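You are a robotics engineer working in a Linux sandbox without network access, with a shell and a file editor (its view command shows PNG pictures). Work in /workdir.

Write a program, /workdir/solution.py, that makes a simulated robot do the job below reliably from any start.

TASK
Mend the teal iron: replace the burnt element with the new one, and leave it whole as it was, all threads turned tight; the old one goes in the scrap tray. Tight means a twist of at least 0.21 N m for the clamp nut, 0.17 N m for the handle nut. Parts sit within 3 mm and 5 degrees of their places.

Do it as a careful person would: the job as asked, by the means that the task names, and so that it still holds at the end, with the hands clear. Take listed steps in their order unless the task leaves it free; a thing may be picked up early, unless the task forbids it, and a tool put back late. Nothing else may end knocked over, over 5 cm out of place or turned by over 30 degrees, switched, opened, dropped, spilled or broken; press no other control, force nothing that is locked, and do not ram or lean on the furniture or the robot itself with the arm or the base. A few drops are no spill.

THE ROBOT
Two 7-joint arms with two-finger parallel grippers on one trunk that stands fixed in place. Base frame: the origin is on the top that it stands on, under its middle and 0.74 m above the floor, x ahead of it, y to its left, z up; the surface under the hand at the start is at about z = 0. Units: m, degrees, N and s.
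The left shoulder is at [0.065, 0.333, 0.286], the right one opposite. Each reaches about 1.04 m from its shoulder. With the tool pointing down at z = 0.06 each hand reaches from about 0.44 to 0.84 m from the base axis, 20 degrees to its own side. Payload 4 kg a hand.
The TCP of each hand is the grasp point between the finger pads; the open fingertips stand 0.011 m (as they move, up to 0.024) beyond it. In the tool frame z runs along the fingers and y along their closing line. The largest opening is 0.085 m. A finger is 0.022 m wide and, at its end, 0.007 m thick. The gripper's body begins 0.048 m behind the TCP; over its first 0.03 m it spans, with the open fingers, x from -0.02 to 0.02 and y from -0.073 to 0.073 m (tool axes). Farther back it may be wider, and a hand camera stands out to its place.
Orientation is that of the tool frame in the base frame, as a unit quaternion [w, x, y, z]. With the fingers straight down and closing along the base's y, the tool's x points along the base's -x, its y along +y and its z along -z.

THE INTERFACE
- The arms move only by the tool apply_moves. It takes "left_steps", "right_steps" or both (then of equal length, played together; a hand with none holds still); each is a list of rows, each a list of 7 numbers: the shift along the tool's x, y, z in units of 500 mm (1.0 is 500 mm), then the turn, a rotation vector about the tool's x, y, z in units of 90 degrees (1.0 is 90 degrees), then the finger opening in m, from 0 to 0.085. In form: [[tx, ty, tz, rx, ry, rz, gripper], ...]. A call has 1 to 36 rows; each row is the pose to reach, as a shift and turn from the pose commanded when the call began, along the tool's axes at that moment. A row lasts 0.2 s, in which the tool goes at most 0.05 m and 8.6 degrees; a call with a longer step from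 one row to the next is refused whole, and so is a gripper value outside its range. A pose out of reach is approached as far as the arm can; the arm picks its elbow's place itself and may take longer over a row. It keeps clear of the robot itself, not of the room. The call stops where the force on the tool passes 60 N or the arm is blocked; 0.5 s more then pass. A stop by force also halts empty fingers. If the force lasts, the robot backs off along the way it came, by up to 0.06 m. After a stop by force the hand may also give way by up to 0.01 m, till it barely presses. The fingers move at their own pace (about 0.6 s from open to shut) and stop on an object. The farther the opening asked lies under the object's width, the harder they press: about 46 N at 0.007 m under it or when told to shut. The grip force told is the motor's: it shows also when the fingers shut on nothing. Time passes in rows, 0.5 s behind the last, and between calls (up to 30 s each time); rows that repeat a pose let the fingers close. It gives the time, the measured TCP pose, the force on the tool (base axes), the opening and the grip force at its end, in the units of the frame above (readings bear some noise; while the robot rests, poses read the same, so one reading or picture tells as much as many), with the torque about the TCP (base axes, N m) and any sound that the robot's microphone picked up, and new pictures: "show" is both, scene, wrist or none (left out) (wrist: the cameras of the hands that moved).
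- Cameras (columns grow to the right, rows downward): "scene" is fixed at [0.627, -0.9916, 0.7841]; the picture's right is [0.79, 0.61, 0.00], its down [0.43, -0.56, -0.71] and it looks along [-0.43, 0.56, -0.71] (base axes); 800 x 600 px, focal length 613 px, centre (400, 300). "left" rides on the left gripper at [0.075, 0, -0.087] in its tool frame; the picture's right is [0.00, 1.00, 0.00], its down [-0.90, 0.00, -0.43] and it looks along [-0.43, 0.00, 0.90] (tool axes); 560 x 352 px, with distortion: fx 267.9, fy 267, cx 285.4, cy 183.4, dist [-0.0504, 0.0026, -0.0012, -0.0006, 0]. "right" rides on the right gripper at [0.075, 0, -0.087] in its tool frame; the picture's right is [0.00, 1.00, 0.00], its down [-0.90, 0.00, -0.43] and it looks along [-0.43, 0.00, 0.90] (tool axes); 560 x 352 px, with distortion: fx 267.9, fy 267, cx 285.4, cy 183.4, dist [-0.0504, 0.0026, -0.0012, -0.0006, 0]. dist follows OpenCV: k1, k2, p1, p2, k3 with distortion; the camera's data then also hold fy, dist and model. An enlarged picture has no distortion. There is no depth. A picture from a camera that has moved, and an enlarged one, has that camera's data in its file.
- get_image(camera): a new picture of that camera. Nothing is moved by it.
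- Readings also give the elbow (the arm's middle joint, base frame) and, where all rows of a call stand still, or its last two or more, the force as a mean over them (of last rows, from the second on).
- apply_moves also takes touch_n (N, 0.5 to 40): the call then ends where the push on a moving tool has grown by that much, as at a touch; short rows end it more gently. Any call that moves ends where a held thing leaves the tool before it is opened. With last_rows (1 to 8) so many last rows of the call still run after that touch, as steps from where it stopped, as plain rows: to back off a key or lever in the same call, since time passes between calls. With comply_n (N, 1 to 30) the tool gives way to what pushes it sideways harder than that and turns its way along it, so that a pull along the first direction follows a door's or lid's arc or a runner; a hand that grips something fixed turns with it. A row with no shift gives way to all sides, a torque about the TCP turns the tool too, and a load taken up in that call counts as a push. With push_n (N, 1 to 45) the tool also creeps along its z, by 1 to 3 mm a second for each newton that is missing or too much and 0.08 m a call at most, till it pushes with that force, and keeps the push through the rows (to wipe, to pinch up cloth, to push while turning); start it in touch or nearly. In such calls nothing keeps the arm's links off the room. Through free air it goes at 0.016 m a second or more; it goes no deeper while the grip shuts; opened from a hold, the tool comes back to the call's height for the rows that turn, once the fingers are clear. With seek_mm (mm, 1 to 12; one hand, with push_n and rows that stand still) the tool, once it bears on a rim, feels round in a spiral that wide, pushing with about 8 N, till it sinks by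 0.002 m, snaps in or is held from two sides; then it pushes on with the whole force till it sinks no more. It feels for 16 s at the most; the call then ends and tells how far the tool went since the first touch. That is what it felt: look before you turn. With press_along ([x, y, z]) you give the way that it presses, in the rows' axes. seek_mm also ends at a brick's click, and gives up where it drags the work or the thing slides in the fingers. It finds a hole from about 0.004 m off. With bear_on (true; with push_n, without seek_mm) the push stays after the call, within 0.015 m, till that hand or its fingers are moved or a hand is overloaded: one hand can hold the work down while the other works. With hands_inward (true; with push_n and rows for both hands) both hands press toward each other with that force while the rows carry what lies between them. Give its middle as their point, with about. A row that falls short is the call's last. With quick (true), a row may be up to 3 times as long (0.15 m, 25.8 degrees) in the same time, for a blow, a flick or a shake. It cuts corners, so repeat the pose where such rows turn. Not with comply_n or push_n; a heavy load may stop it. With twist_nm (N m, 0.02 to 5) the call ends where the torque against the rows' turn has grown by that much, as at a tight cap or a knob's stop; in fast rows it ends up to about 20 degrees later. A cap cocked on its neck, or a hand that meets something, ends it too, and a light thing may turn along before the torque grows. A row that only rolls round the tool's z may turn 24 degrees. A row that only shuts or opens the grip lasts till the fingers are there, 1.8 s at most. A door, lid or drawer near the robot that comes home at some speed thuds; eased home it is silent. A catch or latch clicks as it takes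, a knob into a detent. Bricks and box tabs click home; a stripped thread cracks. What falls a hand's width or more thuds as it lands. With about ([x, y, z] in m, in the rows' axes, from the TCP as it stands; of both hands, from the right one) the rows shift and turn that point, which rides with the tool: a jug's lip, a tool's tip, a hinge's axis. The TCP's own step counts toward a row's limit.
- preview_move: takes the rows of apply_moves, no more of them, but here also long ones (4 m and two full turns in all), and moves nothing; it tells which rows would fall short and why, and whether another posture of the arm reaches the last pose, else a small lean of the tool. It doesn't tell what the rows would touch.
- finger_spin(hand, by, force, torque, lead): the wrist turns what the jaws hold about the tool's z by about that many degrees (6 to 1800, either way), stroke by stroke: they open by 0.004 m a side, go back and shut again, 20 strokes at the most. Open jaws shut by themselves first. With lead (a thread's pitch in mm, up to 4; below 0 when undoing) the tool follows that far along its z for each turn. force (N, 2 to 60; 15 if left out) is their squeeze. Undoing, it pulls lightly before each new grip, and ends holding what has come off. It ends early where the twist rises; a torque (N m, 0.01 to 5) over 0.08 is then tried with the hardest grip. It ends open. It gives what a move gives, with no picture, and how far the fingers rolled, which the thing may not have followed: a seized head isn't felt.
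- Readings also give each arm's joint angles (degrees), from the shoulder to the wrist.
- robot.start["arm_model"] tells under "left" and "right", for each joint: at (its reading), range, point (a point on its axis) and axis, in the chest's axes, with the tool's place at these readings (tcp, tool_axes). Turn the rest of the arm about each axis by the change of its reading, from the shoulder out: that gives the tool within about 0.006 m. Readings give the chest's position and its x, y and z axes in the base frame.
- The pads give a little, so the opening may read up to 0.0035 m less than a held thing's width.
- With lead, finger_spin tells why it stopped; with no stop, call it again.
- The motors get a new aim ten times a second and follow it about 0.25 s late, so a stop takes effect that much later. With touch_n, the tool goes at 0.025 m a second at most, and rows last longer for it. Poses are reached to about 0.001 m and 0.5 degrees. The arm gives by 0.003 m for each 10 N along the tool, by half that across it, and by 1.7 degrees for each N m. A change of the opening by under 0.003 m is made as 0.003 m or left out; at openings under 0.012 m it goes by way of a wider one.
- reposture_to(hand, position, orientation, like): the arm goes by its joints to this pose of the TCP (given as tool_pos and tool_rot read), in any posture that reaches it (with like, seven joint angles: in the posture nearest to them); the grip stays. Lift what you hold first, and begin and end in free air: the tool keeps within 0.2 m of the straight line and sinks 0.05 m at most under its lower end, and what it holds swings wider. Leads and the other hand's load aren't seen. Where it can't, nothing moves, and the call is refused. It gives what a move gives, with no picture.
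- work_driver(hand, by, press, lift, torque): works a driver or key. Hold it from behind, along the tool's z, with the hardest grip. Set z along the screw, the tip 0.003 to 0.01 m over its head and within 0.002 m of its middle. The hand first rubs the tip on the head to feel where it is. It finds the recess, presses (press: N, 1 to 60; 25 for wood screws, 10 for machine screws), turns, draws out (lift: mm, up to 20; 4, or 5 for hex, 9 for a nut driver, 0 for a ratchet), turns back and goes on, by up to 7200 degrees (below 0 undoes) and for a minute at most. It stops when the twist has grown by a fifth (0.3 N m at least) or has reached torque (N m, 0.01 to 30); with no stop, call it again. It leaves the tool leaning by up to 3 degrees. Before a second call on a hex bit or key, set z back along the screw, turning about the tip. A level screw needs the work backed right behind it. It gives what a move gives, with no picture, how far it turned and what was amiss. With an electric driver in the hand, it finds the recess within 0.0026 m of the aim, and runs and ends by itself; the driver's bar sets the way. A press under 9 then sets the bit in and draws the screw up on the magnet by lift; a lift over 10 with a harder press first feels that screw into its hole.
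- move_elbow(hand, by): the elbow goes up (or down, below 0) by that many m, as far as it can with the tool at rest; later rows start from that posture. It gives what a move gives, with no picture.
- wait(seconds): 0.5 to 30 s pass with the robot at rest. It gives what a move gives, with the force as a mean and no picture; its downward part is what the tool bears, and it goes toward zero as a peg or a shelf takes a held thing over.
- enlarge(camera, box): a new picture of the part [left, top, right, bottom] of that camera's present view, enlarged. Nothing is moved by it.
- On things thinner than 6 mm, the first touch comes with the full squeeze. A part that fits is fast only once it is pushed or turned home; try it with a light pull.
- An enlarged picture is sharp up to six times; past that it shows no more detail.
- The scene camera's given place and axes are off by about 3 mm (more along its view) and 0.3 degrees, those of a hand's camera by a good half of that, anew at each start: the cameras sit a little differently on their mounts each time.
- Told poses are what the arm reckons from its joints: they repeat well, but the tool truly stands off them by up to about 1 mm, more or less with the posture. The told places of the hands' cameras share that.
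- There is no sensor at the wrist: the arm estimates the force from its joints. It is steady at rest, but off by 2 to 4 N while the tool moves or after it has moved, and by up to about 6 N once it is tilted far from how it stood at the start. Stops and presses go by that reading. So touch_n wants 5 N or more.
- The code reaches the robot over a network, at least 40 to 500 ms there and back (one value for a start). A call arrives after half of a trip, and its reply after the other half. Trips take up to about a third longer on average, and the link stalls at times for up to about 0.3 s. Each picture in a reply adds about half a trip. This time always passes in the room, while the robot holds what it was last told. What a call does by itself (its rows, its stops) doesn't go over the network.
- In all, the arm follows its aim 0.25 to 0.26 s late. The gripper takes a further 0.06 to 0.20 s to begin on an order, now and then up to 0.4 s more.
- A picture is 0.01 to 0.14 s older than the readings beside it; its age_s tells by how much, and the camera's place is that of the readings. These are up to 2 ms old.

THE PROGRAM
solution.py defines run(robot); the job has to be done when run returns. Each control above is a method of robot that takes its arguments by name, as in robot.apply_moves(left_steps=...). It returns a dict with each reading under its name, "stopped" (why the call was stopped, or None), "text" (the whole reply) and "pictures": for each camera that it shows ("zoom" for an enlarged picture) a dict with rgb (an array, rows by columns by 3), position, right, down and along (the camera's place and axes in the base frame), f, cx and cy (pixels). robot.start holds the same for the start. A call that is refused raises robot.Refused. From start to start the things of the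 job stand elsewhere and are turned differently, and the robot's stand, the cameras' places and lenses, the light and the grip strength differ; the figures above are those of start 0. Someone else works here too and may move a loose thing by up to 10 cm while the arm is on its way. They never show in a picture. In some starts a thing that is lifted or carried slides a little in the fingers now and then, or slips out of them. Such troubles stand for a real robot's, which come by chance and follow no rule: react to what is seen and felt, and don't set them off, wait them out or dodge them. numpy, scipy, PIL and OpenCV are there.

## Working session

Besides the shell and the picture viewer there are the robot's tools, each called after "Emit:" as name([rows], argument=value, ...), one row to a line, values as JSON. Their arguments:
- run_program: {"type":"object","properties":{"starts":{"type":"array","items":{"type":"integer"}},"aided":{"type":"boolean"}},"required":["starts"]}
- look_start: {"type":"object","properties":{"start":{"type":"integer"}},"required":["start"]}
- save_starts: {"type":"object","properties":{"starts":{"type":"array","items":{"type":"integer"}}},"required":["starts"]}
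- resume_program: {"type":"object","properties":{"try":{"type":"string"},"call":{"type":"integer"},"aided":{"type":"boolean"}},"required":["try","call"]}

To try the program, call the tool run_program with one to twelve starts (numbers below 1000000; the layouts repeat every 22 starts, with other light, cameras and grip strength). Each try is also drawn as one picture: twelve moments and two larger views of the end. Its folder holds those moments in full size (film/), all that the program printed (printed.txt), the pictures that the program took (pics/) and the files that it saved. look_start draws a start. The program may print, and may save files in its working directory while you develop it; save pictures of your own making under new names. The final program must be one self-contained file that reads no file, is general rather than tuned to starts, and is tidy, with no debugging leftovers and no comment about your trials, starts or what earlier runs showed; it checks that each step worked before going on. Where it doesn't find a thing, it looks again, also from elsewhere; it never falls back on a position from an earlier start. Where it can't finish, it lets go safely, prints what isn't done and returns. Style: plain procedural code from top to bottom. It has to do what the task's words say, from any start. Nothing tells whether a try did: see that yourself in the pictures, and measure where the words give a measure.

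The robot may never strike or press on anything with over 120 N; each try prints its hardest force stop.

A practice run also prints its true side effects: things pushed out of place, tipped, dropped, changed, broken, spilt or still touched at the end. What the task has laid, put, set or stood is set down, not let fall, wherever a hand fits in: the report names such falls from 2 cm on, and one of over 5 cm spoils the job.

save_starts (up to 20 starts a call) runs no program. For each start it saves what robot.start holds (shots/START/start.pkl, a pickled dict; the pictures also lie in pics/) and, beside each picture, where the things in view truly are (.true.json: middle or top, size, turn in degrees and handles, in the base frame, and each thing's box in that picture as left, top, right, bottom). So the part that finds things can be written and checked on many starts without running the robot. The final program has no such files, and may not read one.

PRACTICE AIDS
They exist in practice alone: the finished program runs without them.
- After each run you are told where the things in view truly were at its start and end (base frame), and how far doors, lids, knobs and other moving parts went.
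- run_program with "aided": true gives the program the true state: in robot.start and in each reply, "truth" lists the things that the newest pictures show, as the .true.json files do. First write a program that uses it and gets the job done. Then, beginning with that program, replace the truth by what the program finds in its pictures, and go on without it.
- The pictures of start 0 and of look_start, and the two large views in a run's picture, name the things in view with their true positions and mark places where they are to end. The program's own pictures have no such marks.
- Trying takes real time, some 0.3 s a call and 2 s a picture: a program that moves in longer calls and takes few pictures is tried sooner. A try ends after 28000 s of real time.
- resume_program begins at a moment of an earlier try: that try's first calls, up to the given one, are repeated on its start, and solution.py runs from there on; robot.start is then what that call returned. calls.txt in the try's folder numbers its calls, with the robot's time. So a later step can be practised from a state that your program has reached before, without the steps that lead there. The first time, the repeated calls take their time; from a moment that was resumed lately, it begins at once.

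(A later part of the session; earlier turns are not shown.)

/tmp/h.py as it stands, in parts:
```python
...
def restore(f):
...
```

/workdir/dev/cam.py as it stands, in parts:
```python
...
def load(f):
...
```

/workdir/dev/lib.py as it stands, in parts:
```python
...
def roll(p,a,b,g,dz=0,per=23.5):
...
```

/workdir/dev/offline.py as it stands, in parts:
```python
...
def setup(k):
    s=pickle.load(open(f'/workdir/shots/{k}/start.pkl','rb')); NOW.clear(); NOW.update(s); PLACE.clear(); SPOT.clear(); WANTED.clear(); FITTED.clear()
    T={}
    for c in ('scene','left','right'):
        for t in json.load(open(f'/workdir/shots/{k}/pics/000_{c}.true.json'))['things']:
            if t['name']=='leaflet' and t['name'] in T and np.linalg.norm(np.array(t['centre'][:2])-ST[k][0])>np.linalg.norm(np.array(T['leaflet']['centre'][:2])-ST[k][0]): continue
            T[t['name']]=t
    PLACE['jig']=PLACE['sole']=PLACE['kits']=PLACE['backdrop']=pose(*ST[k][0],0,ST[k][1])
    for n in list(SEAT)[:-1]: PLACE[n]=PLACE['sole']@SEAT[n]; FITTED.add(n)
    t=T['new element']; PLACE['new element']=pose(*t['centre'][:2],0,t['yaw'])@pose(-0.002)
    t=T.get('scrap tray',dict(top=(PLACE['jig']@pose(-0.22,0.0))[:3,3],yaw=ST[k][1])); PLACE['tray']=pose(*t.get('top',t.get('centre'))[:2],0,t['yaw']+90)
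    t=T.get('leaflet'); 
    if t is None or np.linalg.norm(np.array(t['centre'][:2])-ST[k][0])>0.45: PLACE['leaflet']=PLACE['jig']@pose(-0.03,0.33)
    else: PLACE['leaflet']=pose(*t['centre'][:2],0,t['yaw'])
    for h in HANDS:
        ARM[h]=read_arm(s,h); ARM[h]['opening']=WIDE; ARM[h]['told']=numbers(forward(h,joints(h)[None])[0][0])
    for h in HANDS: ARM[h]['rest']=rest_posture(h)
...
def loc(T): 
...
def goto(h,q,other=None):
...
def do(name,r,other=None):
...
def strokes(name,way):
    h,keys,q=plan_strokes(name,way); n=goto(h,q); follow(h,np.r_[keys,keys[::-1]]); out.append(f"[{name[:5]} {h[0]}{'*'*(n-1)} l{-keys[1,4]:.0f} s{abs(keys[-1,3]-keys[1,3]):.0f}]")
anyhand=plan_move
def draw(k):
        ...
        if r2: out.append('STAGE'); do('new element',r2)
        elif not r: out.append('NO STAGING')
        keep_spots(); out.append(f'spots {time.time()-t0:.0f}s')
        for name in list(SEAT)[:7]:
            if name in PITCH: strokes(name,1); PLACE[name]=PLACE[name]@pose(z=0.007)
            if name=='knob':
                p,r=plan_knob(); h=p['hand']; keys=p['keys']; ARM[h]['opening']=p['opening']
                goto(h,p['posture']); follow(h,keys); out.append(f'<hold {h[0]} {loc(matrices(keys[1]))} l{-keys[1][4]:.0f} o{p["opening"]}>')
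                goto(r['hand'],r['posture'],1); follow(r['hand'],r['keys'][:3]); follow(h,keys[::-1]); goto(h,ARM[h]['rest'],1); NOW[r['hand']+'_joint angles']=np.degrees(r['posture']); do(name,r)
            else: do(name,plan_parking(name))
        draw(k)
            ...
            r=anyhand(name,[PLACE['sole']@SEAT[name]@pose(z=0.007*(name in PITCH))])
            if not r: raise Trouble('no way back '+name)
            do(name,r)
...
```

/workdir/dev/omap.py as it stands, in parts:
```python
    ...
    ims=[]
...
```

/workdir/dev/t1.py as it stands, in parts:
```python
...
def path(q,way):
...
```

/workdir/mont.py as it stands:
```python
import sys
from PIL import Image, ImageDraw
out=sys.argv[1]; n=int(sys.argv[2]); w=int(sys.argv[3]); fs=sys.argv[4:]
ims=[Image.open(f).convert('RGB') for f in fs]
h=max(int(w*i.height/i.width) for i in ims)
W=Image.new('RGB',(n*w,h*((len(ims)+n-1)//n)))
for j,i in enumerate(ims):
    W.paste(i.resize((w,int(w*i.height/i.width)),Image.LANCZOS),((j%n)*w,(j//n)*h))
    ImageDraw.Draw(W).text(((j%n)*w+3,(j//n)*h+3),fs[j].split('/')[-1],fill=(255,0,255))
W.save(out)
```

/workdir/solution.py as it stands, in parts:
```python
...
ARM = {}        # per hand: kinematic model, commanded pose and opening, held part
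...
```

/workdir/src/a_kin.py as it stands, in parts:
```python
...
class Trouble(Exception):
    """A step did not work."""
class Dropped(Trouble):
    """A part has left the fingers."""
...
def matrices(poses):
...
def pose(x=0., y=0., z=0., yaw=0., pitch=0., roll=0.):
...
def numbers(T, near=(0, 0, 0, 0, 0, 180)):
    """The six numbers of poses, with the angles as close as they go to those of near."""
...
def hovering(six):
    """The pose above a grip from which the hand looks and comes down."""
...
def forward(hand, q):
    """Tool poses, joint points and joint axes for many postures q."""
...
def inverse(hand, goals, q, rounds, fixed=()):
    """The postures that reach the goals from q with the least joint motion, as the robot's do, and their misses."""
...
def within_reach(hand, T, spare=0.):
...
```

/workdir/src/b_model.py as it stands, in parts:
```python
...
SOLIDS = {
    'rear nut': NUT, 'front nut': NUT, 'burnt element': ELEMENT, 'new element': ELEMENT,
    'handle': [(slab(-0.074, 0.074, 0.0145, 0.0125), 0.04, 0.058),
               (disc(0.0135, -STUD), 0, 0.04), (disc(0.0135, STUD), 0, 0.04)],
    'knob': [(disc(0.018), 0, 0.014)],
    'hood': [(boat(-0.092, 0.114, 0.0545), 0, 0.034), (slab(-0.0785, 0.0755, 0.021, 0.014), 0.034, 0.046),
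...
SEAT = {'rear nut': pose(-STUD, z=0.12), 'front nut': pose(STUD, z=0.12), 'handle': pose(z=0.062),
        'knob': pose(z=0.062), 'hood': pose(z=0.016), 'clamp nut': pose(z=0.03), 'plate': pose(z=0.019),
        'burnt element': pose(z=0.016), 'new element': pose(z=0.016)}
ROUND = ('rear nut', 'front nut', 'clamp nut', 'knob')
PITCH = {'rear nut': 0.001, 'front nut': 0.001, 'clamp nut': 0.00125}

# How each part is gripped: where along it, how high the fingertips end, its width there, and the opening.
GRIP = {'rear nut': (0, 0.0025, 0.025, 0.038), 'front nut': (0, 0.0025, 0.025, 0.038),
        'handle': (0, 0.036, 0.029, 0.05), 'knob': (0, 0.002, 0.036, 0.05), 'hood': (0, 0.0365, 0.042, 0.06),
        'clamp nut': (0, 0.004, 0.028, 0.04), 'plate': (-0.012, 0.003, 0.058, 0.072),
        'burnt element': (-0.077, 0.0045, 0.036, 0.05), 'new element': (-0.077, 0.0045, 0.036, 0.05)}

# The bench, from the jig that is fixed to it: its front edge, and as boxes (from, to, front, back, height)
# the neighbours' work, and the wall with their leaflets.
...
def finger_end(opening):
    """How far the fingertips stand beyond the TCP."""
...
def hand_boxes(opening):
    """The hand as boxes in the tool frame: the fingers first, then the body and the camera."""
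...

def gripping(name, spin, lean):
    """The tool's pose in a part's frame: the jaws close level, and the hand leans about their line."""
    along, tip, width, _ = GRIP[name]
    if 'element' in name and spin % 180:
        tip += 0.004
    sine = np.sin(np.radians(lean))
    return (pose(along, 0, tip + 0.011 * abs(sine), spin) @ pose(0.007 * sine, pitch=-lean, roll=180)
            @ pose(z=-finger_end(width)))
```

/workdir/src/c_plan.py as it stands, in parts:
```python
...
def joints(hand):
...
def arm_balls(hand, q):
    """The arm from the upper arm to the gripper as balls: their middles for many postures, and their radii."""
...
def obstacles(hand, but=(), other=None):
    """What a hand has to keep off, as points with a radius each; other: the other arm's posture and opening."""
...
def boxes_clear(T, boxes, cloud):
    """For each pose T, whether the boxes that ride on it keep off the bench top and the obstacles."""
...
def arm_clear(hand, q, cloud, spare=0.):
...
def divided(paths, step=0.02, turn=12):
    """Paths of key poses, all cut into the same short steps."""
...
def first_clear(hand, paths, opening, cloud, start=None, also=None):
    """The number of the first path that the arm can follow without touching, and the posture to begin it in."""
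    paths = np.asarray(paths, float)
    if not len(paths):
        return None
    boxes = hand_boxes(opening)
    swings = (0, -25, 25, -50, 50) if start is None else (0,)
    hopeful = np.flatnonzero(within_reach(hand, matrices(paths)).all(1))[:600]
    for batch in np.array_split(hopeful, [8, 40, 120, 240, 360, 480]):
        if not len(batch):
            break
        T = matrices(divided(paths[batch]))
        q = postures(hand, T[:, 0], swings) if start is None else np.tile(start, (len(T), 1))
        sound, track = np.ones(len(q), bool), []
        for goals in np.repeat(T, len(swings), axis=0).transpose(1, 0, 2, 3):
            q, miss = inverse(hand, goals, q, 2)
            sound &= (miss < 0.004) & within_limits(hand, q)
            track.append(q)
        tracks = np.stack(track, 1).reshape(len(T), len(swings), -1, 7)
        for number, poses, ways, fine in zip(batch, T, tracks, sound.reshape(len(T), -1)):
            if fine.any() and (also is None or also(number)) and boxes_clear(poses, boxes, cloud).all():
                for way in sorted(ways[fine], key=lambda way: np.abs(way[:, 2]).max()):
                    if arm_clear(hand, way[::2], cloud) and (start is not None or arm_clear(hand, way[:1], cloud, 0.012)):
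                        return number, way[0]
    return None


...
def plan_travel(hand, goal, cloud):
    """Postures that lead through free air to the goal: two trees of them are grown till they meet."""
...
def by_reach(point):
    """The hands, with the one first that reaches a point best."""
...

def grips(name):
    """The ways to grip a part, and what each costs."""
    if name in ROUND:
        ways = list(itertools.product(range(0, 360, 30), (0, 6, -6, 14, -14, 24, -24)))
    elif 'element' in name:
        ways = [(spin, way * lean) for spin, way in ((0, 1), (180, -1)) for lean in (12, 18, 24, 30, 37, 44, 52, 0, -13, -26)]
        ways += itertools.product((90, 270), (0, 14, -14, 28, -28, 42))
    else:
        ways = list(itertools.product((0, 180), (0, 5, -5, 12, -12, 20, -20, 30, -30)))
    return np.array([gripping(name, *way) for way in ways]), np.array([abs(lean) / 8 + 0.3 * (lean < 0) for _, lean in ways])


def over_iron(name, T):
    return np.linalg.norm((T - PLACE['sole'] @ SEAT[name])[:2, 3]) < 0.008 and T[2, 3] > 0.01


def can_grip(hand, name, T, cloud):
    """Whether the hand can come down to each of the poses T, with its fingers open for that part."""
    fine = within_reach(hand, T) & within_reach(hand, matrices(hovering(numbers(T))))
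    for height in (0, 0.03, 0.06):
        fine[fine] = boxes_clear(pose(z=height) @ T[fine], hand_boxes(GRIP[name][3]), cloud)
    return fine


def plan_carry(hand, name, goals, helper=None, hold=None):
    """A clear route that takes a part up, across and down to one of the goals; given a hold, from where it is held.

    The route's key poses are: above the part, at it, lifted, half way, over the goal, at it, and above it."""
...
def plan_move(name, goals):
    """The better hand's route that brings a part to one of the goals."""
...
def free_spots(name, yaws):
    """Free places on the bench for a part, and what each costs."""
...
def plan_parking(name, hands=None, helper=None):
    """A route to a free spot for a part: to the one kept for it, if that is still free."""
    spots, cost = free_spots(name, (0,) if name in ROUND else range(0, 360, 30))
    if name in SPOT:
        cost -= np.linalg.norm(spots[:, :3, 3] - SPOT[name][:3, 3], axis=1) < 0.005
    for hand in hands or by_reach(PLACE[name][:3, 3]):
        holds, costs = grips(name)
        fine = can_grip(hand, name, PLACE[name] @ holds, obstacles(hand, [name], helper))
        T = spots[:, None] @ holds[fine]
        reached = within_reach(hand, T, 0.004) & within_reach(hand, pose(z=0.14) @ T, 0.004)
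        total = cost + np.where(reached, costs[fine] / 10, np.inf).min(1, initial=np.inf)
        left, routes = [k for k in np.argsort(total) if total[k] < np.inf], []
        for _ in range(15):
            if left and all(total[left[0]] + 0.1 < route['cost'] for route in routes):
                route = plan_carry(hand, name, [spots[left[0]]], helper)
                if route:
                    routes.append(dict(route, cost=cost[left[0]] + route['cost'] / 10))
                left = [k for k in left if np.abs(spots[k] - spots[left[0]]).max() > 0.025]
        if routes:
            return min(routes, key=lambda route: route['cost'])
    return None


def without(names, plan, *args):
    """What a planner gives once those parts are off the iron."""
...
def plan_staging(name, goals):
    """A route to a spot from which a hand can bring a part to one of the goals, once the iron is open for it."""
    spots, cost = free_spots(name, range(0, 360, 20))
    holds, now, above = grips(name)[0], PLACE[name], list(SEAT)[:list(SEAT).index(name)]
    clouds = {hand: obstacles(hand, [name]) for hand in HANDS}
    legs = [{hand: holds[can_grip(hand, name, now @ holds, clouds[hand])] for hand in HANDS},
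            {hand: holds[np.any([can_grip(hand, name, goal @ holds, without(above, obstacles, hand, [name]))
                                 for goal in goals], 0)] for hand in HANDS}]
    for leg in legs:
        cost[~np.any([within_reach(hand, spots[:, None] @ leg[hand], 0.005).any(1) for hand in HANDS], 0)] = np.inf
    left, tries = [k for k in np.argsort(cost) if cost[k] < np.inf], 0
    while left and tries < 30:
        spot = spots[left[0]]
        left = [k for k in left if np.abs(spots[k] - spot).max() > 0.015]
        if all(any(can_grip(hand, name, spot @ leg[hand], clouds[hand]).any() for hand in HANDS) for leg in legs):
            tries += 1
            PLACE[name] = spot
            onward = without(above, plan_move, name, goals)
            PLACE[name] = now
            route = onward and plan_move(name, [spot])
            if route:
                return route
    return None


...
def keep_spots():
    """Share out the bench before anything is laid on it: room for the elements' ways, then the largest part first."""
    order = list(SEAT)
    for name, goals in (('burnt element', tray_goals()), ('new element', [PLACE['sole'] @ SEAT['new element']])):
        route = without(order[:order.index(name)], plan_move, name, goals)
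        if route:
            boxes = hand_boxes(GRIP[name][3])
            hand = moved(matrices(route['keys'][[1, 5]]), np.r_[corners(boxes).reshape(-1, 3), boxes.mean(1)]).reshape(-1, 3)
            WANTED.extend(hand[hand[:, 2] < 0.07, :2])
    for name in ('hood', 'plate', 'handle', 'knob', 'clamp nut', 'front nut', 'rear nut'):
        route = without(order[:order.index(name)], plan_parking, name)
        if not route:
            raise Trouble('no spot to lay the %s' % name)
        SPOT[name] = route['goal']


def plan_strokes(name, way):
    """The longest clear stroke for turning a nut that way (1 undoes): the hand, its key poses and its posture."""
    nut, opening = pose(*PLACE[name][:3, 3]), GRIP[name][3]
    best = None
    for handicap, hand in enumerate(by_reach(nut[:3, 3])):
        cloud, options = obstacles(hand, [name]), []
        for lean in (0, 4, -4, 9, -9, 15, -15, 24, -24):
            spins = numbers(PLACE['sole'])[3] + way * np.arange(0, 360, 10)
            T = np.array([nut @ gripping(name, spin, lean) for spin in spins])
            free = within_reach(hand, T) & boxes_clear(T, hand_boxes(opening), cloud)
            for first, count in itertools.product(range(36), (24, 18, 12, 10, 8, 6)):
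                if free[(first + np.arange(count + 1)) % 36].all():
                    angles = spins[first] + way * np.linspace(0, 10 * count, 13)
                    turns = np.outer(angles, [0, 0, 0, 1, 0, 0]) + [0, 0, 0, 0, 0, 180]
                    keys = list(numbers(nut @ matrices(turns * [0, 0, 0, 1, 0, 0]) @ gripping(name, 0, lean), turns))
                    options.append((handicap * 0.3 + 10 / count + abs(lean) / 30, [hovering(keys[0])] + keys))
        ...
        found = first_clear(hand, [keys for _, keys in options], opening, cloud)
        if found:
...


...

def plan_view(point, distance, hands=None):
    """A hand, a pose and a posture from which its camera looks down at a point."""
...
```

```bash
cd /workdir; export OMP_NUM_THREADS=1; python - <<'E'
s=open('src/b_model.py').read()
s=s.replace("""'handle': (0, 0.036, 0.029, 0.05), 'knob': (0, 0.002, 0.036, 0.05), 'hood': (0, 0.0365, 0.042, 0.06),
        'clamp nut': (0, 0.004, 0.028, 0.04), 'plate': (-0.012, 0.003, 0.058, 0.072),""","""'handle': (0, 0.036, 0.029, 0.042), 'knob': (0, 0.002, 0.036, 0.048), 'hood': (0, 0.0365, 0.042, 0.054),
        'clamp nut': (0, 0.004, 0.028, 0.04), 'plate': (-0.012, 0.003, 0.058, 0.069),""")
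old=s[s.index("def gripping"):]
new='''def gripping(name, spin, lean, tilt=0):
    """The tool's pose in a part's frame: the hand leans about the jaws' line, which is level but for the tilt."""
    along, tip, width, _ = GRIP[name]
    if 'element' in name and spin % 180:
        tip += 0.004
    sine = np.sin(np.radians(lean))
    return (pose(along, 0, tip + 0.011 * abs(sine) + abs(tilt) * width / 115, spin)
            @ pose(0.007 * sine, pitch=-lean, roll=180 + tilt) @ pose(z=-finger_end(width)))
'''
s=s.replace(old,new); open('src/b_model.py','w').write(s)
s=open('src/c_plan.py').read()
old=s[s.index("def grips"):s.index("def over_iron")]
new='''def grips(name):
    """The ways to grip a part, and what each costs."""
    if name in ROUND:
        ways = itertools.product(np.arange(0, 360, 30) + 30 * NOW['jitter'], (0, 6, -6, 14, -14, 24, -24), [0])
    elif 'element' in name:
        leans = np.array([12, 18, 24, 30, 37, 44, 52, 0, -13, -26]) + 6 * NOW['jitter']
        ways = [(spin, way * lean, 0) for spin, way in ((0, 1), (180, -1)) for lean in leans]
        ways += itertools.product((90, 270), (0, 14, -14, 28, -28, 42), [0])
    else:
        tilt = 1.5 if name == 'handle' else 3
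        ways = itertools.product((0, 180), np.array([0, 5, -5, 12, -12, 20, -20, 30, -30]) + 6 * NOW['jitter'], (0, tilt, -tilt))
    ways = list(ways)
    return (np.array([gripping(name, *way) for way in ways]),
            np.array([abs(lean) / 8 + 0.3 * (lean < 0) + 2.5 * (tilt != 0) for _, lean, tilt in ways]))


def persistently(plan, *args):
    """What a planner gives; where it finds nothing, it tries the grips and postures that lie in between."""
    for NOW['jitter'] in (0, 0.5, -0.25, 0.25):
        route = plan(*args)
        if route:
            break
    NOW['jitter'] = 0
    return route


'''
s=s.replace(old,new)
s=s.replace("swings = (0, -25, 25, -50, 50) if start is None else (0,)","swings = np.array([0, -25, 25, -50, 50]) + 25 * NOW['jitter'] if start is None else [0]")
s=s.replace("""                left = [k for k in left if np.abs(spots[k] - spots[left[0]]).max() > 0.025]
""","""                left = [k for k in left if np.abs((spots[k] - spots[left[0]]) * [0.04, 0.04, 0, 1]).max() > 0.025]
""")
s=s.replace("route = without(order[:order.index(name)], plan_parking, name)","route = without(order[:order.index(name)], persistently, plan_parking, name)")
open('src/c_plan.py','w').write(s)
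s=open('dev/offline.py').read()
s=s.replace("NOW.update(s);","NOW.update(s); NOW['jitter']=0;").replace("anyhand=plan_move","anyhand=lambda *a:persistently(plan_move,*a)").replace("else: do(name,plan_parking(name))","else: do(name,persistently(plan_parking,name))")
open('dev/offline.py','w').write(s)
E
(python dev/offline.py 0 6 10 13 15 16 17 1 3 4 5 7 11 14 21 > /tmp/o1.txt 2>&1 &) ; python dev/offline.py 2 8 20 9 12 18 19; sleep 30; cat /tmp/o1.txt
```

```text
2 51s spots 37s <hold r (-0.05,0.00,-180) l-45 o0.024> burnt e:r l-24 t-61 z0.15(-0.23,-0.02,-61) new ele:r l20 t-70 z0.15
8 61s spots 37s rear nu:l l24 t0 z0.15(-0.10,-0.13,0) <hold r (-0.05,0.00,-180) l-45 o0.024> [clamp l* l-0 s80] burnt e:r l-24 t-90 z0.15(-0.22,0.00,-90) new ele:r l42 t38 z0.15 FAILED no way back clamp nut
20 37s spots 16s <hold r (-0.05,-0.00,-180) l-45 o0.024> [clamp l l-0 s80] burnt e:r l-30 t-74 z0.15(-0.22,-0.02,-74) new ele:r l30 t-76 z0.15 [clamp l l-0 s80]
9 30s spots 20s rear nu:l l24 t0 z0.15(-0.12,-0.12,0) <hold r (-0.05,0.00,-180) l-45 o0.024> burnt e:r l-24 t85 z0.15b(-0.21,-0.02,85) new ele:r l42 t9 z0.15
12 26s spots 12s <hold r (-0.05,-0.00,-180) l-45 o0.024> [clamp l* l-0 s80] burnt e:r l-30 t73 z0.15b(-0.21,0.02,73) new ele:r l-30 t-120 z0.15 [clamp l l-0 s80]
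18 41s spots 28s <hold r (-0.05,0.00,0) l55 o0.024> burnt e:r l44 t104 z0.15b(-0.25,-0.03,104) new ele:r l42 t-93 z0.15
19 36s spots 24s rear nu:l l24 t45 z0.15(-0.16,-0.02,45) front n:l* l-24 t0 z0.15(-0.17,-0.07,0) <hold r (-0.05,-0.00,-180) l-45 o0.024> [clamp l* l-0 s80] burnt e:r l-30 t85 z0.15b(-0.26,0.04,85) new ele:r l-30 t-90 z0.15 [clamp l l-0 s80]
0 17s spots 6s <hold l (0.03,-0.04,-40) l-45 o0> burnt e:r l-18 t-81 z0.15(-0.21,-0.02,-81) new ele:r l42 t42 z0.15
6 48s NO STAGING spots 31s <hold l (0.03,-0.04,-40) l-45 o0> burnt e:r l-18 t-78 z0.15(-0.23,0.07,-78) LATE STAGE new ele:l** l-13 t202 z0.04(0.25,-0.07,0) new ele:r l30 t0 z0.15
10 19s spots 5s <hold l (0.03,-0.04,-40) l-45 o0> burnt e:r l-18 t82 z0.15(-0.24,0.01,82) new ele:r l42 t7 z0.15
13 22s spots 13s <hold l (0.03,-0.04,-40) l-45 o0> burnt e:r l-18 t68 z0.15(-0.22,0.03,68) new ele:r l42 t44 z0.15
15 12s spots 4s <hold l (0.03,-0.04,-40) l-45 o0> burnt e:r l-18 t86 z0.15(-0.25,-0.04,86) new ele:r l12 t-119 z0.15b
16 29s STAGE new ele:r l-26 t53 z0.15b(-0.14,0.15,-20) spots 16s <hold l (0.03,-0.04,-40) l-45 o0> burnt e:r l-18 t112 z0.15(-0.26,-0.00,112) new ele:r l12 t20 z0.15
17 13s spots 4s <hold l (0.03,-0.04,-40) l-45 o0> burnt e:r l-18 t-75 z0.15(-0.23,0.01,-75) new ele:r l-24 t11 z0.15
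1 15s spots 4s <hold l (0.05,0.00,0) l-45 o0.024> burnt e:r l-18 t114 z0.15(-0.25,0.01,114) new ele:r l12 t-27 z0.15
3 15s spots 6s <hold l (0.05,0.00,0) l-45 o0.024> burnt e:r l12 t-80 z0.15(-0.24,-0.03,-80) new ele:r l-18 t-148 z0.15
4 16s spots 5s <hold l (0.05,0.00,0) l-45 o0.024> burnt e:r l-18 t-99 z0.15(-0.26,-0.04,-99) new ele:r l12 t202 z0.15
5 16s spots 6s <hold l (0.05,0.00,0) l-45 o0.024> burnt e:r l-15 t110 z0.15(-0.25,-0.03,110) new ele:r l-18 t-108 z0.15
7 15s spots 5s <hold l (0.05,0.00,0) l-45 o0.024> burnt e:r l-18 t-96 z0.15(-0.20,0.00,-96) new ele:r l12 t170 z0.15
11 19s spots 6s <hold l (0.05,0.00,0) l-45 o0.024> burnt e:r l-18 t-118 z0.15(-0.23,0.05,-118) new ele:r l12 t173 z0.15
14 19s spots 7s <hold l (0.05,0.00,0) l-45 o0.024> burnt e:r l-18 t-99 z0.15(-0.21,0.01,-99) new ele:r l12 t-72 z0.15
21 19s spots 7s <hold l (0.05,0.00,0) l-45 o0.024> burnt e:r l-18 t-71 z0.15(-0.23,0.04,-71) new ele:r l12 t178 z0.15
```

```bash
cd /workdir; export OMP_NUM_THREADS=1; cat /tmp/off8.txt; cat > /tmp/d5.py <<'E'
exec(open('/tmp/h.py').read())
restore('/tmp/st8.pkl'); first_clear=first_clear_dbg
for NOW['jitter'] in (0,0.5): plan_move('clamp nut',[PLACE['sole']@SEAT['clamp nut']@pose(z=0.007)])
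print({n:loc(T) for n,T in PLACE.items()})
E
echo; python /tmp/d5.py
```

```text
spots 37s [rear  r l-9 s120] rear nu:l l24 t0 z0.15(-0.10,-0.13,0) [front l l-0 s180] front n:l l-0 t0 z0.15(0.29,-0.04,0) handle:l l-0 t0 z0.15b(0.23,0.01,0) <hold r (-0.05,0.00,-180) l-45 o0.024> knob:l l-0 t0 z0.15(0.33,-0.07,0) hood:l l-5 t-30 z0.15b(0.21,0.12,-30) [clamp l* l-0 s80] clamp n:l l-6 t-150 z0.09b(0.24,0.22,-150) plate:l* l5 t0 z0.15(0.02,-0.14,0) burnt e:r l-24 t-90 z0.15(-0.22,0.00,-90) new ele:r l42 t38 z0.15 plate:l l5 t0 z0.15 FAILED no way back clamp nut
paths 300 hopeful 230
left Counter({'limits': 85, 'part': 75, 'hand': 59, 'arm': 11}) [[-120.0, 0.0], [-90.0, 0.0], [-90.0, 6.0], [60.0, -14.0]]
paths 225 hopeful 170
left Counter({'part': 63, 'hand': 50, 'limits': 50, 'arm': 7}) [[-105.0, 0.0], [-75.0, 0.0], [-75.0, 6.0], [45.0, -14.0]]
{'jig': '(0.00,0.00,0)', 'sole': '(0.00,0.00,0)', 'kits': '(0.00,0.00,0)', 'backdrop': '(0.00,0.00,0)', 'new element': '(0.00,0.00,0)', 'tray': '(-0.22,0.00,90)', 'leaflet': '(-0.03,0.33,0)', 'plate': '(0.00,0.00,0)', 'burnt element': '(-0.22,0.00,-90)', 'clamp nut': '(0.24,0.22,-150)', 'front nut': '(0.29,-0.04,0)', 'handle': '(0.23,0.01,0)', 'knob': '(0.33,-0.07,0)', 'hood': '(0.21,0.12,-30)', 'rear nut': '(-0.10,-0.13,0)'}
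```

View /tmp/plan08.png

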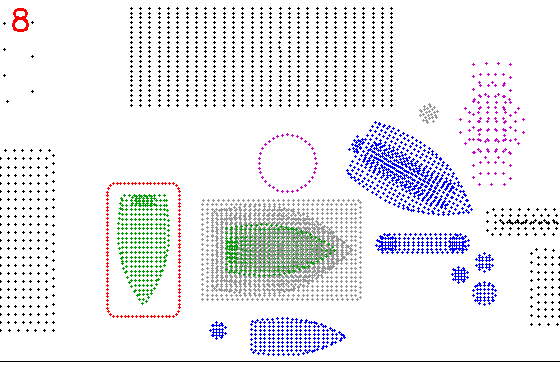

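```bash
cd /workdir; python - <<'E'
import json,pickle
for t in json.load(open('shots/4/pics/000_scene.true.json'))['things']:
    if any(k in t['name'] for k in ('nut','iron','knob','sole','element','tray','leaflet','plate')): print(t)
s=pickle.load(open('shots/4/start.pkl','rb')); print([k for k in s]); print({k:v for k,v in s['pictures']['left'].items() if k!='rgb'})
E
grep -h ">>" runs/025_start4/log.txt | cut -c1-200 | head -20; ls runs/025_start4/pics | head; grep -h -o "heard: [^']*" runs/*/log.txt | sort | uniq -c
```

```text
{'name': 'new element', 'centre': [0.348, -0.031, 0.012], 'size': [0.175, 0.081, 0.023], 'yaw': -67.0, 'tilt': 0, 'foot_top_z': [0.0, 0.023], 'box': [426, 257, 523, 299]}
{'name': 'iron hood', 'centre': [0.486, -0.275, 0.039], 'size': [0.22, 0.109, 0.046], 'yaw': 135.0, 'tilt': 0, 'foot_top_z': [0.016, 0.062], 'box': [261, 288, 378, 381]}
{'name': 'iron handle', 'centre': [0.489, -0.278, 0.091], 'size': [0.148, 0.029, 0.058], 'yaw': 135.0, 'tilt': 0, 'foot_top_z': [0.062, 0.12], 'box': [279, 262, 361, 339]}
{'name': 'heat knob', 'centre': [0.489, -0.278, 0.069], 'size': [0.036, 0.036, 0.014], 'yaw': 135.0, 'tilt': 0, 'foot_top_z': [0.062, 0.076], 'box': [312, 299, 336, 320]}
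{'name': 'handle nut', 'centre': [0.529, -0.318, 0.127], 'size': [0.025, 0.025, 0.014], 'yaw': 135.0, 'tilt': 0, 'foot_top_z': [0.12, 0.134], 'box': [281, 288, 300, 305]}
{'name': 'handle nut', 'centre': [0.449, -0.238, 0.127], 'size': [0.025, 0.025, 0.014], 'yaw': 135.0, 'tilt': 0, 'foot_top_z': [0.12, 0.134], 'box': [340, 254, 357, 269]}
{'name': 'scrap tray', 'top': [0.703, -0.429, 0.004], 'size': [0.109, 0.209], 'yaw': 126.0}
{'name': 'leaflet', 'centre': [0.277, -0.542, 0.133], 'size': [0.42, 0.193, 0.265], 'yaw': 147.0, 'tilt': 0, 'foot_top_z': [0.0, 0.265], 'box': [10, 83, 300, 355]}
{'name': 'soleplate', 'centre': [0.481, -0.27, 0.07], 'size': [0.209, 0.112, 0.124], 'yaw': 135.0, 'tilt': 0, 'foot_top_z': [0.008, 0.132], 'box': [261, 259, 379, 385]}
['stopped', 'text', 'time', 'left_tool_pos', 'left_tool_rot', 'left_wrist_force', 'left_ft_torque', 'left_gripper_width', 'left_grasp_force', 'left_joint angles', 'left_elbow', 'right_tool_pos', 'right_tool_rot', 'right_wrist_force', 'right_ft_torque', 'right_gripper_width', 'right_grasp_force', 'right_joint angles', 'right_elbow', 'chest position', 'chest axes', 'pictures', 'arm_model']
{'position': array([ 0.2955, -0.0663,  0.4848]), 'right': array([-0.0013,  1.    , -0.001 ]), 'down': array([0.9023, 0.0016, 0.4313]), 'along': array([ 4.313e-01, -3.000e-04, -9.023e-01]), 'f': 267.9, 'cx': 285.4, 'cy': 183.4, 'fy': 267.0, 'dist': array([-0.0504,  0.0026, -0.0012, -0.0006,  0.    ]), 'model': 'radial', 'age_s': 0.087}
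>> burnt [([0.488, -0.277, 0.028], 135.0, 0)]
>> new [([0.488, -0.275, 0.028], 134.0, 0)]
>> plate [([0.483, -0.27, 0.024], 135.0, 0)]
>> clamp [([0.489, -0.278, 0.044], -161.0, 0)] ([0.4888, -0.2779, 0.0636], [1.3, -0.6, -0.6], 0.28, 0.0281)
>> stroke 0 [0.044] ([0.4881, -0.2779, 0.0633], [0.6, -3.9, 3.6], 0.26, 0.0276)
>> stroke 1 [0.043] ([0.4886, -0.2775, 0.0617], [-2.6, 0.2, 0.6], 0.24, 0.0276)
>> stroke 2 [0.043] ([0.4887, -0.278, 0.0612], [-1.1, -2.8, 0.0], 0.16, 0.0276)
>> stroke 3 [0.042] ([0.4885, -0.2778, 0.0609], [-1.0, -2.7, -0.2], 0.24, 0.0276)
>> stroke 4 [0.042] ([0.4888, -0.2778, 0.0605], [-2.1, -4.1, 0.4], 0.26, 0.0273)
>> stroke 5 [0.041] ([0.489, -0.2769, 0.0603], [-2.5, 0.2, 0.7], 0.22, 0.0273)
>> stroke 6 [0.041] ([0.4889, -0.2779, 0.0596], [-0.6, -4.4, 2.0], 0.19, 0.0273)
>> stroke 7 [0.041] ([0.4891, -0.2776, 0.0594], [0.9, -0.1, -1.3], 0.09, 0.0273)
>> stroke 8 [0.04] ([0.4891, -0.2777, 0.059], [-1.1, -3.2, 0.6], 0.19, 0.0273)
>> stroke 9 [0.04] ([0.4892, -0.2769, 0.0588], [-0.3, -0.8, -0.7], 0.11, 0.0273)
>> stroke 10 [0.039] ([0.4891, -0.277, 0.058], [-2.8, 0.1, -0.3], 0.28, 0.0273)
>> stroke 11 [0.039] ([0.4888, -0.2777, 0.0581], [-2.1, -2.7, 3.2], 0.15, 0.0273)
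>> stroke 12 [0.039] ([0.4889, -0.2778, 0.0576], [0.7, -2.9, 0.8], 0.12, 0.0273)
>> stroke 13 [0.038] ([0.4887, -0.2777, 0.0569], [-0.5, -2.4, 0.7], 0.16, 0.0273)
>> stroke 14 [0.038] ([0.4888, -0.2776, 0.0562], [-0.8, -1.4, 1.2], 0.13, 0.0273)
>> stroke 15 [0.037] ([0.489, -0.2773, 0.056], [-3.2, -1.8, -1.0], 0.23, 0.0273)
276_scene.json
276_scene.png
301_scene.json
301_scene.png
307_zoom.json
307_zoom.png
314_scene.json
314_scene.png
319_zoom.json
319_zoom.png
      3 heard: pop
```

```bash
cd /workdir; python mont.py pics/m.png 4 400 $(ls runs/014_start4/pics/*zoom.png | head -4) $(ls runs/019_start4/pics/*zoom.png | head -8) $(ls runs/025_start4/pics/*zoom.png | head -4)
```

```text
(no output)
```

View /workdir/pics/m.png

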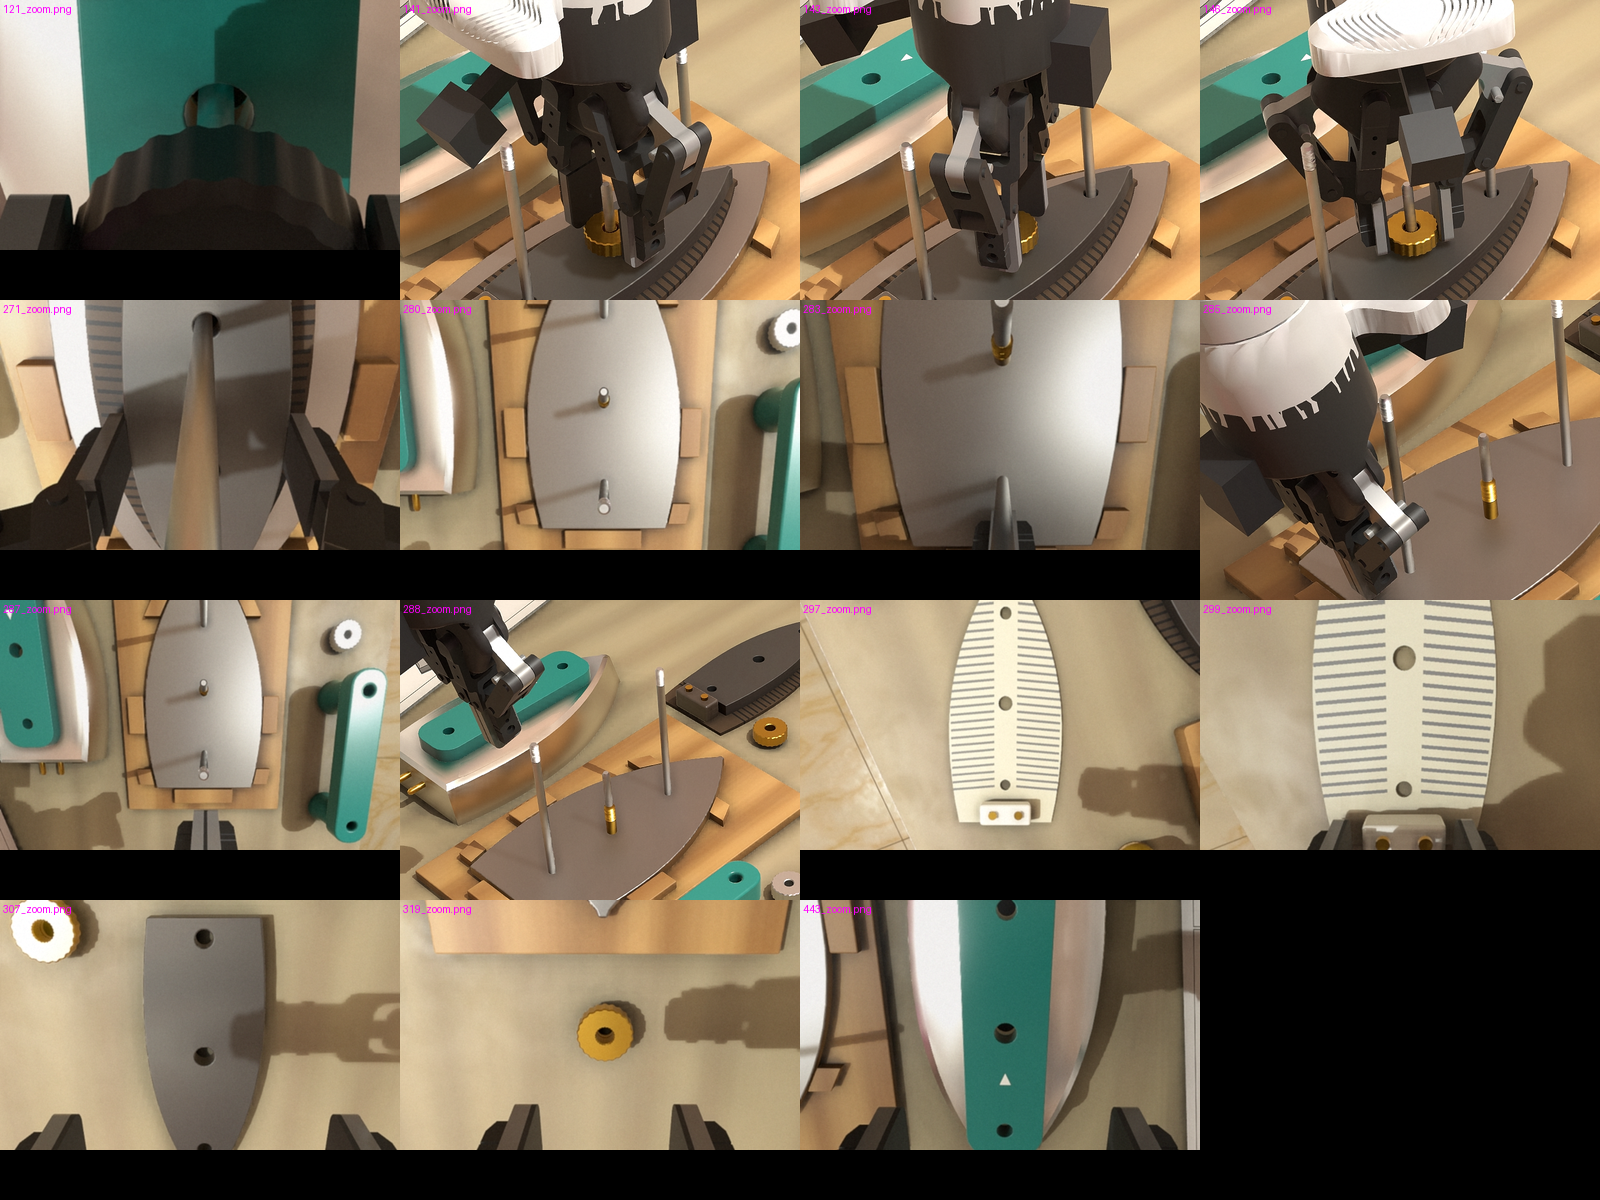

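```bash
cd /workdir; grep -h -E ">> (held|tight|step|open|stroke (1[89]|2))" runs/025_start4/log.txt | cut -c1-200; grep -h -A12 -B14 "heard: pop" runs/01[2-4]*/log.txt | cut -c1-230 | head -32
```

```text
>> stroke 2 [0.043] ([0.4887, -0.278, 0.0612], [-1.1, -2.8, 0.0], 0.16, 0.0276)
>> stroke 18 [0.036] ([0.489, -0.2768, 0.0545], [1.5, 1.7, 0.2], -0.18, 0.0268)
>> held ([0.489, -0.2769, 0.0544], [1.3, 2.0, 0.3], 0.09, 0.0268)
>> tight [([0.488, -0.277, 0.036], -178.0, 0)] ([0.4889, -0.2777, 0.0548], [1.5, -1.7, 0.2], 0.24, 0.038)
>> step 312 [180.0] 0.47 False
>> step 309 [179.0] 0.67 False
>> step 306 [178.0] 0.62 False
>> step 303 [178.0] 0.61 False
>> step 300 [178.0] 0.44 False
>> step 297 [177.0] 0.52 False
>> open ([0.4893, -0.2778, 0.055], [2.0, 0.4, -1.6], 0.1, 0.0385)
```

```bash
cd /workdir; python - <<'E'
s=open('src/c_plan.py').read()
old=s[s.index("def plan_strokes"):s.index("def plan_view")]
new='''def round_nut(name, spins, lean):
    """The tool's poses as it grips a nut from those sides."""
    turns = np.outer(spins, [0, 0, 0, 1, 0, 0])
    return numbers(pose(*PLACE[name][:3, 3]) @ matrices(turns) @ gripping(name, 0, lean), turns + [0, 0, 0, 0, 0, 180])


def plan_strokes(name, way):
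    """The longest clear stroke for turning a nut that way (1 undoes)."""
    opening, best = GRIP[name][3], None
    for handicap, hand in enumerate(by_reach(PLACE[name][:3, 3])):
        cloud, options = obstacles(hand, [name]), []
        for lean in (0, 4, -4, 9, -9, 15, -15, 24, -24):
            spins = numbers(PLACE['sole'])[3] + way * np.arange(0, 360, 10) + 10 * NOW['jitter']
            T = matrices(round_nut(name, spins, lean))
            free = within_reach(hand, T) & boxes_clear(T, hand_boxes(opening), cloud)
            for first, count in itertools.product(range(36), (24, 18, 12, 10, 8, 6, 4)):
                cost = 0.3 * handicap + 10 / count + abs(lean) / 30 + 0.2 * (lean != 0)
                if free[(first + np.arange(count + 1)) % 36].all() and (not best or cost < best['cost']):
                    options.append(dict(hand=hand, cost=cost, lean=lean, spins=spins[first] + way * np.linspace(0, 10 * count, 13)))
        options.sort(key=lambda option: option['cost'])
        paths = [round_nut(name, option['spins'], option['lean']) for option in options]
        found = first_clear(hand, [[hovering(path[0]), *path] for path in paths], opening, cloud)
        if found:
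            best = dict(options[found[0]], posture=found[1], keys=[hovering(paths[found[0]][0])])
    return best


def plan_knob():
    """A way for one hand to press on the hood, and a route for the other to take the knob meanwhile."""
    deck, plinth = SOLIDS['hood'][0][2], SOLIDS['hood'][1][2]
    for hand in by_reach(PLACE['knob'][:3, 3]):
        helper, alone = OTHER[hand], plan_parking('knob', [hand])
        if not alone:
            continue
        points, radii = obstacles(helper)
        pulling = inverse(hand, matrices([alone['keys'][1]]), alone['posture'][None], 10)[0]
        middles, sizes = arm_balls(hand, np.r_[[alone['posture']], pulling])
        cloud = np.r_[points, middles[0], middles[1]].astype(np.float32), np.r_[radii, sizes, sizes]
        for spots, opening in (([(0.038, 0, plinth), (-0.038, 0, plinth)], 0.024),
                               ([(u, v, plinth) for u in (0.034, -0.034) for v in (0.013, -0.013)], 0),
                               ([(u, v, deck) for u in (0.022, -0.022) for v in (0.034, -0.034)], 0)):
            options = []
            for lean, (u, v, z), yaw in itertools.product((-45, 55, 45, 62, -36), spots, range(0, 360, 10)):
                if opening == 0 or yaw % 180 == 0:
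                    tip = PLACE['hood'] @ pose(u, v, z + 0.004, yaw, -lean, 180)
                    touch = tip @ pose(0.011 * np.sign(lean), 0, -finger_end(opening))
                    options.append([numbers(touch @ pose(z=-0.09)), numbers(touch)])
            for _ in range(4):
                found = first_clear(helper, options, opening, cloud)
                if not found:
                    break
                keys, options = options[found[0]], options[found[0] + 1:]
                pressing = inverse(helper, matrices([keys[1]]), found[1][None], 10)[0][0]
                route = plan_parking('knob', [hand], (pressing, opening))
                if route and arm_clear(hand, route['posture'][None], obstacles(hand, other=(pressing, opening))):
                    return dict(route, helper=dict(hand=helper, keys=keys, opening=opening, posture=found[1]))
    return None


def plan_shear():
    """A way to set one finger beside the burnt element and the other, a little higher, beside the plate on it."""
    for hand in by_reach(PLACE['plate'][:3, 3]):
        paths = []
        for lean, spin, side, along in itertools.product((0, 5, -5, 12, -12), (180, 0), (-1, 1), (-0.016, -0.024, -0.006)):
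            tips = pose(along, 0.005 * side, 0.004 + 0.011 * abs(np.sin(np.radians(lean))), spin)
            six = numbers(PLACE['burnt element'] @ tips @ pose(pitch=-lean, roll=180 + (4 if spin else -4) * side)
                          @ pose(z=-finger_end(SHEAR_OPENING)))
            paths.append([hovering(six), six])
        found = first_clear(hand, paths, SHEAR_OPENING, obstacles(hand, ['plate', 'burnt element']))
        if found:
            return dict(hand=hand, keys=paths[found[0]], posture=found[1])
    return None


'''
s=s.replace(old,new)
s=s.replace("spots, cost = free_spots(name, range(0, 360, 20))","spots, cost = free_spots(name, (0,) if name in ROUND else range(0, 360, 20))")
open('src/c_plan.py','w').write(s)
s=open('src/b_model.py').read()
s=s.replace("""PITCH = {'rear nut': 0.001, 'front nut': 0.001, 'clamp nut': 0.00125}
""","""PITCH = {'rear nut': 0.001, 'front nut': 0.001, 'clamp nut': 0.00125}
TURNS = 6           # about so many turns take a nut from the start of its thread to its seat
""")
s=s.replace("""# The bench, from""","""SHEAR_OPENING = 0.076

# The bench, from""").replace("0.036, 0.05)}\n\nSHEAR","0.036, 0.05)}\nSHEAR")
open('src/b_model.py','w').write(s)
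s=open('dev/offline.py').read()
s=s.replace("h,keys,q=plan_strokes(name,way); n=goto(h,q);","r=persistently(plan_strokes,name,way); h,q=r['hand'],r['posture']; keys=np.r_[r['keys'],round_nut(name,r['spins'],r['lean'])]; n=goto(h,q);")
s=s.replace("p,r=plan_knob(); h=p['hand']","r=persistently(plan_knob); p=r['helper']; h=p['hand']")
s=s.replace("            if name=='knob':","            if name=='plate': r=persistently(plan_shear); out.append('<shear '+(r['hand'][0]+str(numbers(np.linalg.inv(PLACE['sole'])@matrices(r['keys'][1])).round(3)) if r else 'NONE')+'>')\n            if name=='knob':")
s=s.replace("            if not r: raise Trouble('no way back '+name)","            if not r:\n                g=[PLACE['sole']@SEAT[name]@pose(z=0.007*(name in PITCH))]; r=plan_staging(name,g)\n                if r: out.append('LATE STAGE'); do(name,r); r=anyhand(name,g)\n            if not r: raise Trouble('no way back '+name)")
open('dev/offline.py','w').write(s)
E
cat > src/d_move.py <<'E'

# ---------------------------------------------------------------- moving

def command(control, **arguments):
    """Call one of the robot's controls and keep its readings."""
    reply = getattr(NOW['robot'], control)(**arguments)
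    NOW.update(reply)
    return reply


def tool(hand):
    T = np.eye(4)
    T[:3, :3], T[:3, 3] = Rotation.from_quat(np.roll(NOW[hand + '_tool_rot'], -1)).as_matrix(), NOW[hand + '_tool_pos']
    return T


def take_reading(hand, near=None):
    """Reckon further rows from where the tool really is."""
    ARM[hand]['told'] = numbers(tool(hand), ARM[hand]['told'] if near is None else near)
    return ARM[hand]['told']


def play(hand, keys, opening=None, **options):
    """Send the poses as rows; tell whether the touch, twist or push that the options ask for ended them."""
    arm = ARM[hand]
    arm['opening'] = arm['opening'] if opening is None else opening
    for first in range(0, len(keys), 36):
        batch = np.array(keys[first:first + 36])
        T = np.linalg.inv(matrices(arm['told'])) @ matrices(batch)
        rows = np.c_[T[:, :3, 3] / 0.5, Rotation.from_matrix(T[:, :3, :3]).as_rotvec(degrees=True) / 90,
                     np.full(len(T), arm['opening'])]
        reply = command('apply_moves', **{hand + '_steps': rows.tolist()}, **options)
        arm['told'] = batch[-1]
        short = 'out of reach' in reply['text']
        if reply['stopped'] or short or 'push_n' in options:
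            take_reading(hand, batch[len(batch) // 2])
            if 'left the tool' in reply['text']:
                raise Dropped('the %s hand lost its hold' % hand)
            if short or not options:
                raise Trouble('the %s hand was stopped: %s' % (hand, reply['stopped'] or 'out of reach'))
            return True
    return False


def glide(hand, keys, step=0.025, turn=7, **options):
    return play(hand, divided(np.array([[ARM[hand]['told'], *keys]]), step, turn)[0, 1:], **options)


def set_fingers(hand, opening):
    play(hand, [ARM[hand]['told']], opening)


def feel(hand, goal, step=0.02, force=6, near=0.):
    """Go toward a pose till the hand meets something, and give the way that is left.

    Farther off than near, a touch counts only if it is felt twice at the same place."""
    left = np.inf
    while glide(hand, [goal], step, touch_n=force):
        before, left = left, np.linalg.norm((goal - ARM[hand]['told'])[:3])
        if left < near or before - left < 0.0015:
            return left
    return 0.


def push(hand, force, **options):
    """Press straight down with that force."""
    down = matrices(ARM[hand]['told'])[2, :3] * -1
    play(hand, [ARM[hand]['told']] * 5, push_n=force, press_along=down.tolist(), **options)


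def swing(hand, goal, halvings=2):
    """Go straight in the joints to a posture; a long way goes in halves."""
    start, T = joints(hand), forward(hand, goal[None])[0][0]
    try:
        reply = command('reposture_to', hand=hand, position=T[:3, 3].tolist(), like=np.degrees(goal).tolist(),
                        orientation=np.roll(Rotation.from_matrix(T[:3, :3]).as_quat(), 1).tolist())
    except NOW['robot'].Refused as refusal:
        if not halvings:
            raise Trouble('the %s arm finds no way: %s' % (hand, refusal))
        swing(hand, (start + goal) / 2, halvings - 1)
        return swing(hand, goal, halvings - 1)
    take_reading(hand, (0, 0, 0, 0, 0, 180))
    if reply['stopped']:
        raise Trouble('the %s arm was stopped: %s' % (hand, reply['stopped']))


def travel(hand, posture):
    far = OTHER[hand]
    if np.abs(joints(hand) - posture).max() > 0.03:
        for goal in plan_travel(hand, posture, obstacles(hand, other=(joints(far), ARM[far]['opening']))):
            swing(hand, goal)


def rest(hand):
    if np.abs(joints(hand) - ARM[hand]['rest']).max() > 0.2:
        travel(hand, ARM[hand]['rest'])


def begin(route, opening, alone=True):
    """Bring a hand to the first pose of its route, with the other one out of the way."""
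    hand = route['hand']
    if alone:
        rest(OTHER[hand])
    travel(hand, route['posture'])
    take_reading(hand, route['keys'][0])
    glide(hand, route['keys'][:1], opening=opening)
E
export OMP_NUM_THREADS=1; (python dev/offline.py 0 6 16 4 18 > /tmp/o1.txt 2>&1 &) ; python dev/offline.py 2 8 20; sleep 10; cat /tmp/o1.txt
```

```text
2 40s spots 29s <hold r (-0.05,0.00,-180) l-45 o0.024> <shear l[  -0.015   -0.006    0.035 -180.      -5.     176.   ]> burnt e:r l-24 t-61 z0.15(-0.23,-0.02,-61) new ele:r l20 t-70 z0.15
8 406s spots 30s rear nu:l l24 t0 z0.15(-0.10,-0.13,0) <hold r (-0.05,0.00,-180) l-45 o0.024> [clamp l* l-0 s80] <shear l[  -0.015   -0.006    0.035 -180.      -5.     176.   ]> burnt e:r l-24 t-90 z0.15(-0.22,0.00,-90) new ele:r l42 t38 z0.15 FAILED no way back clamp nut
20 42s spots 18s <hold r (-0.05,-0.00,-180) l-45 o0.024> [clamp l l-0 s80] <shear l[  -0.015   -0.006    0.035 -180.      -5.     176.   ]> burnt e:r l-30 t-74 z0.15(-0.22,-0.02,-74) new ele:r l30 t-76 z0.15 [clamp l l-0 s80]
0 12s spots 5s <hold l (0.04,-0.02,140) l55 o0> <shear NONE> burnt e:r l-18 t-81 z0.15(-0.21,-0.02,-81) new ele:r l42 t42 z0.15
6 44s NO STAGING spots 26s <hold l (0.04,-0.02,140) l55 o0> <shear NONE> burnt e:r l-18 t-78 z0.15(-0.23,0.07,-78) LATE STAGE new ele:l* l-13 t202 z0.04(0.25,-0.07,0) new ele:r l30 t0 z0.15 [clamp r l-0 s80]
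16 22s STAGE new ele:r l-26 t53 z0.15b(-0.14,0.15,-20) spots 13s <hold l (0.04,-0.02,140) l55 o0> <shear NONE> burnt e:r l-18 t112 z0.15(-0.26,-0.00,112) new ele:r l12 t20 z0.15
4 14s spots 5s <hold l (0.05,0.00,0) l-45 o0.024> <shear r[  -0.015   -0.006    0.035 -180.      -5.     176.   ]> burnt e:r l-18 t-99 z0.15(-0.26,-0.04,-99) new ele:r l12 t202 z0.15
18 36s spots 27s <hold r (-0.05,0.00,0) l55 o0.024> <shear l[  -0.015   -0.006    0.035 -180.      -5.     176.   ]> burnt e:r l44 t104 z0.15b(-0.25,-0.03,104) new ele:r l42 t-93 z0.15
```

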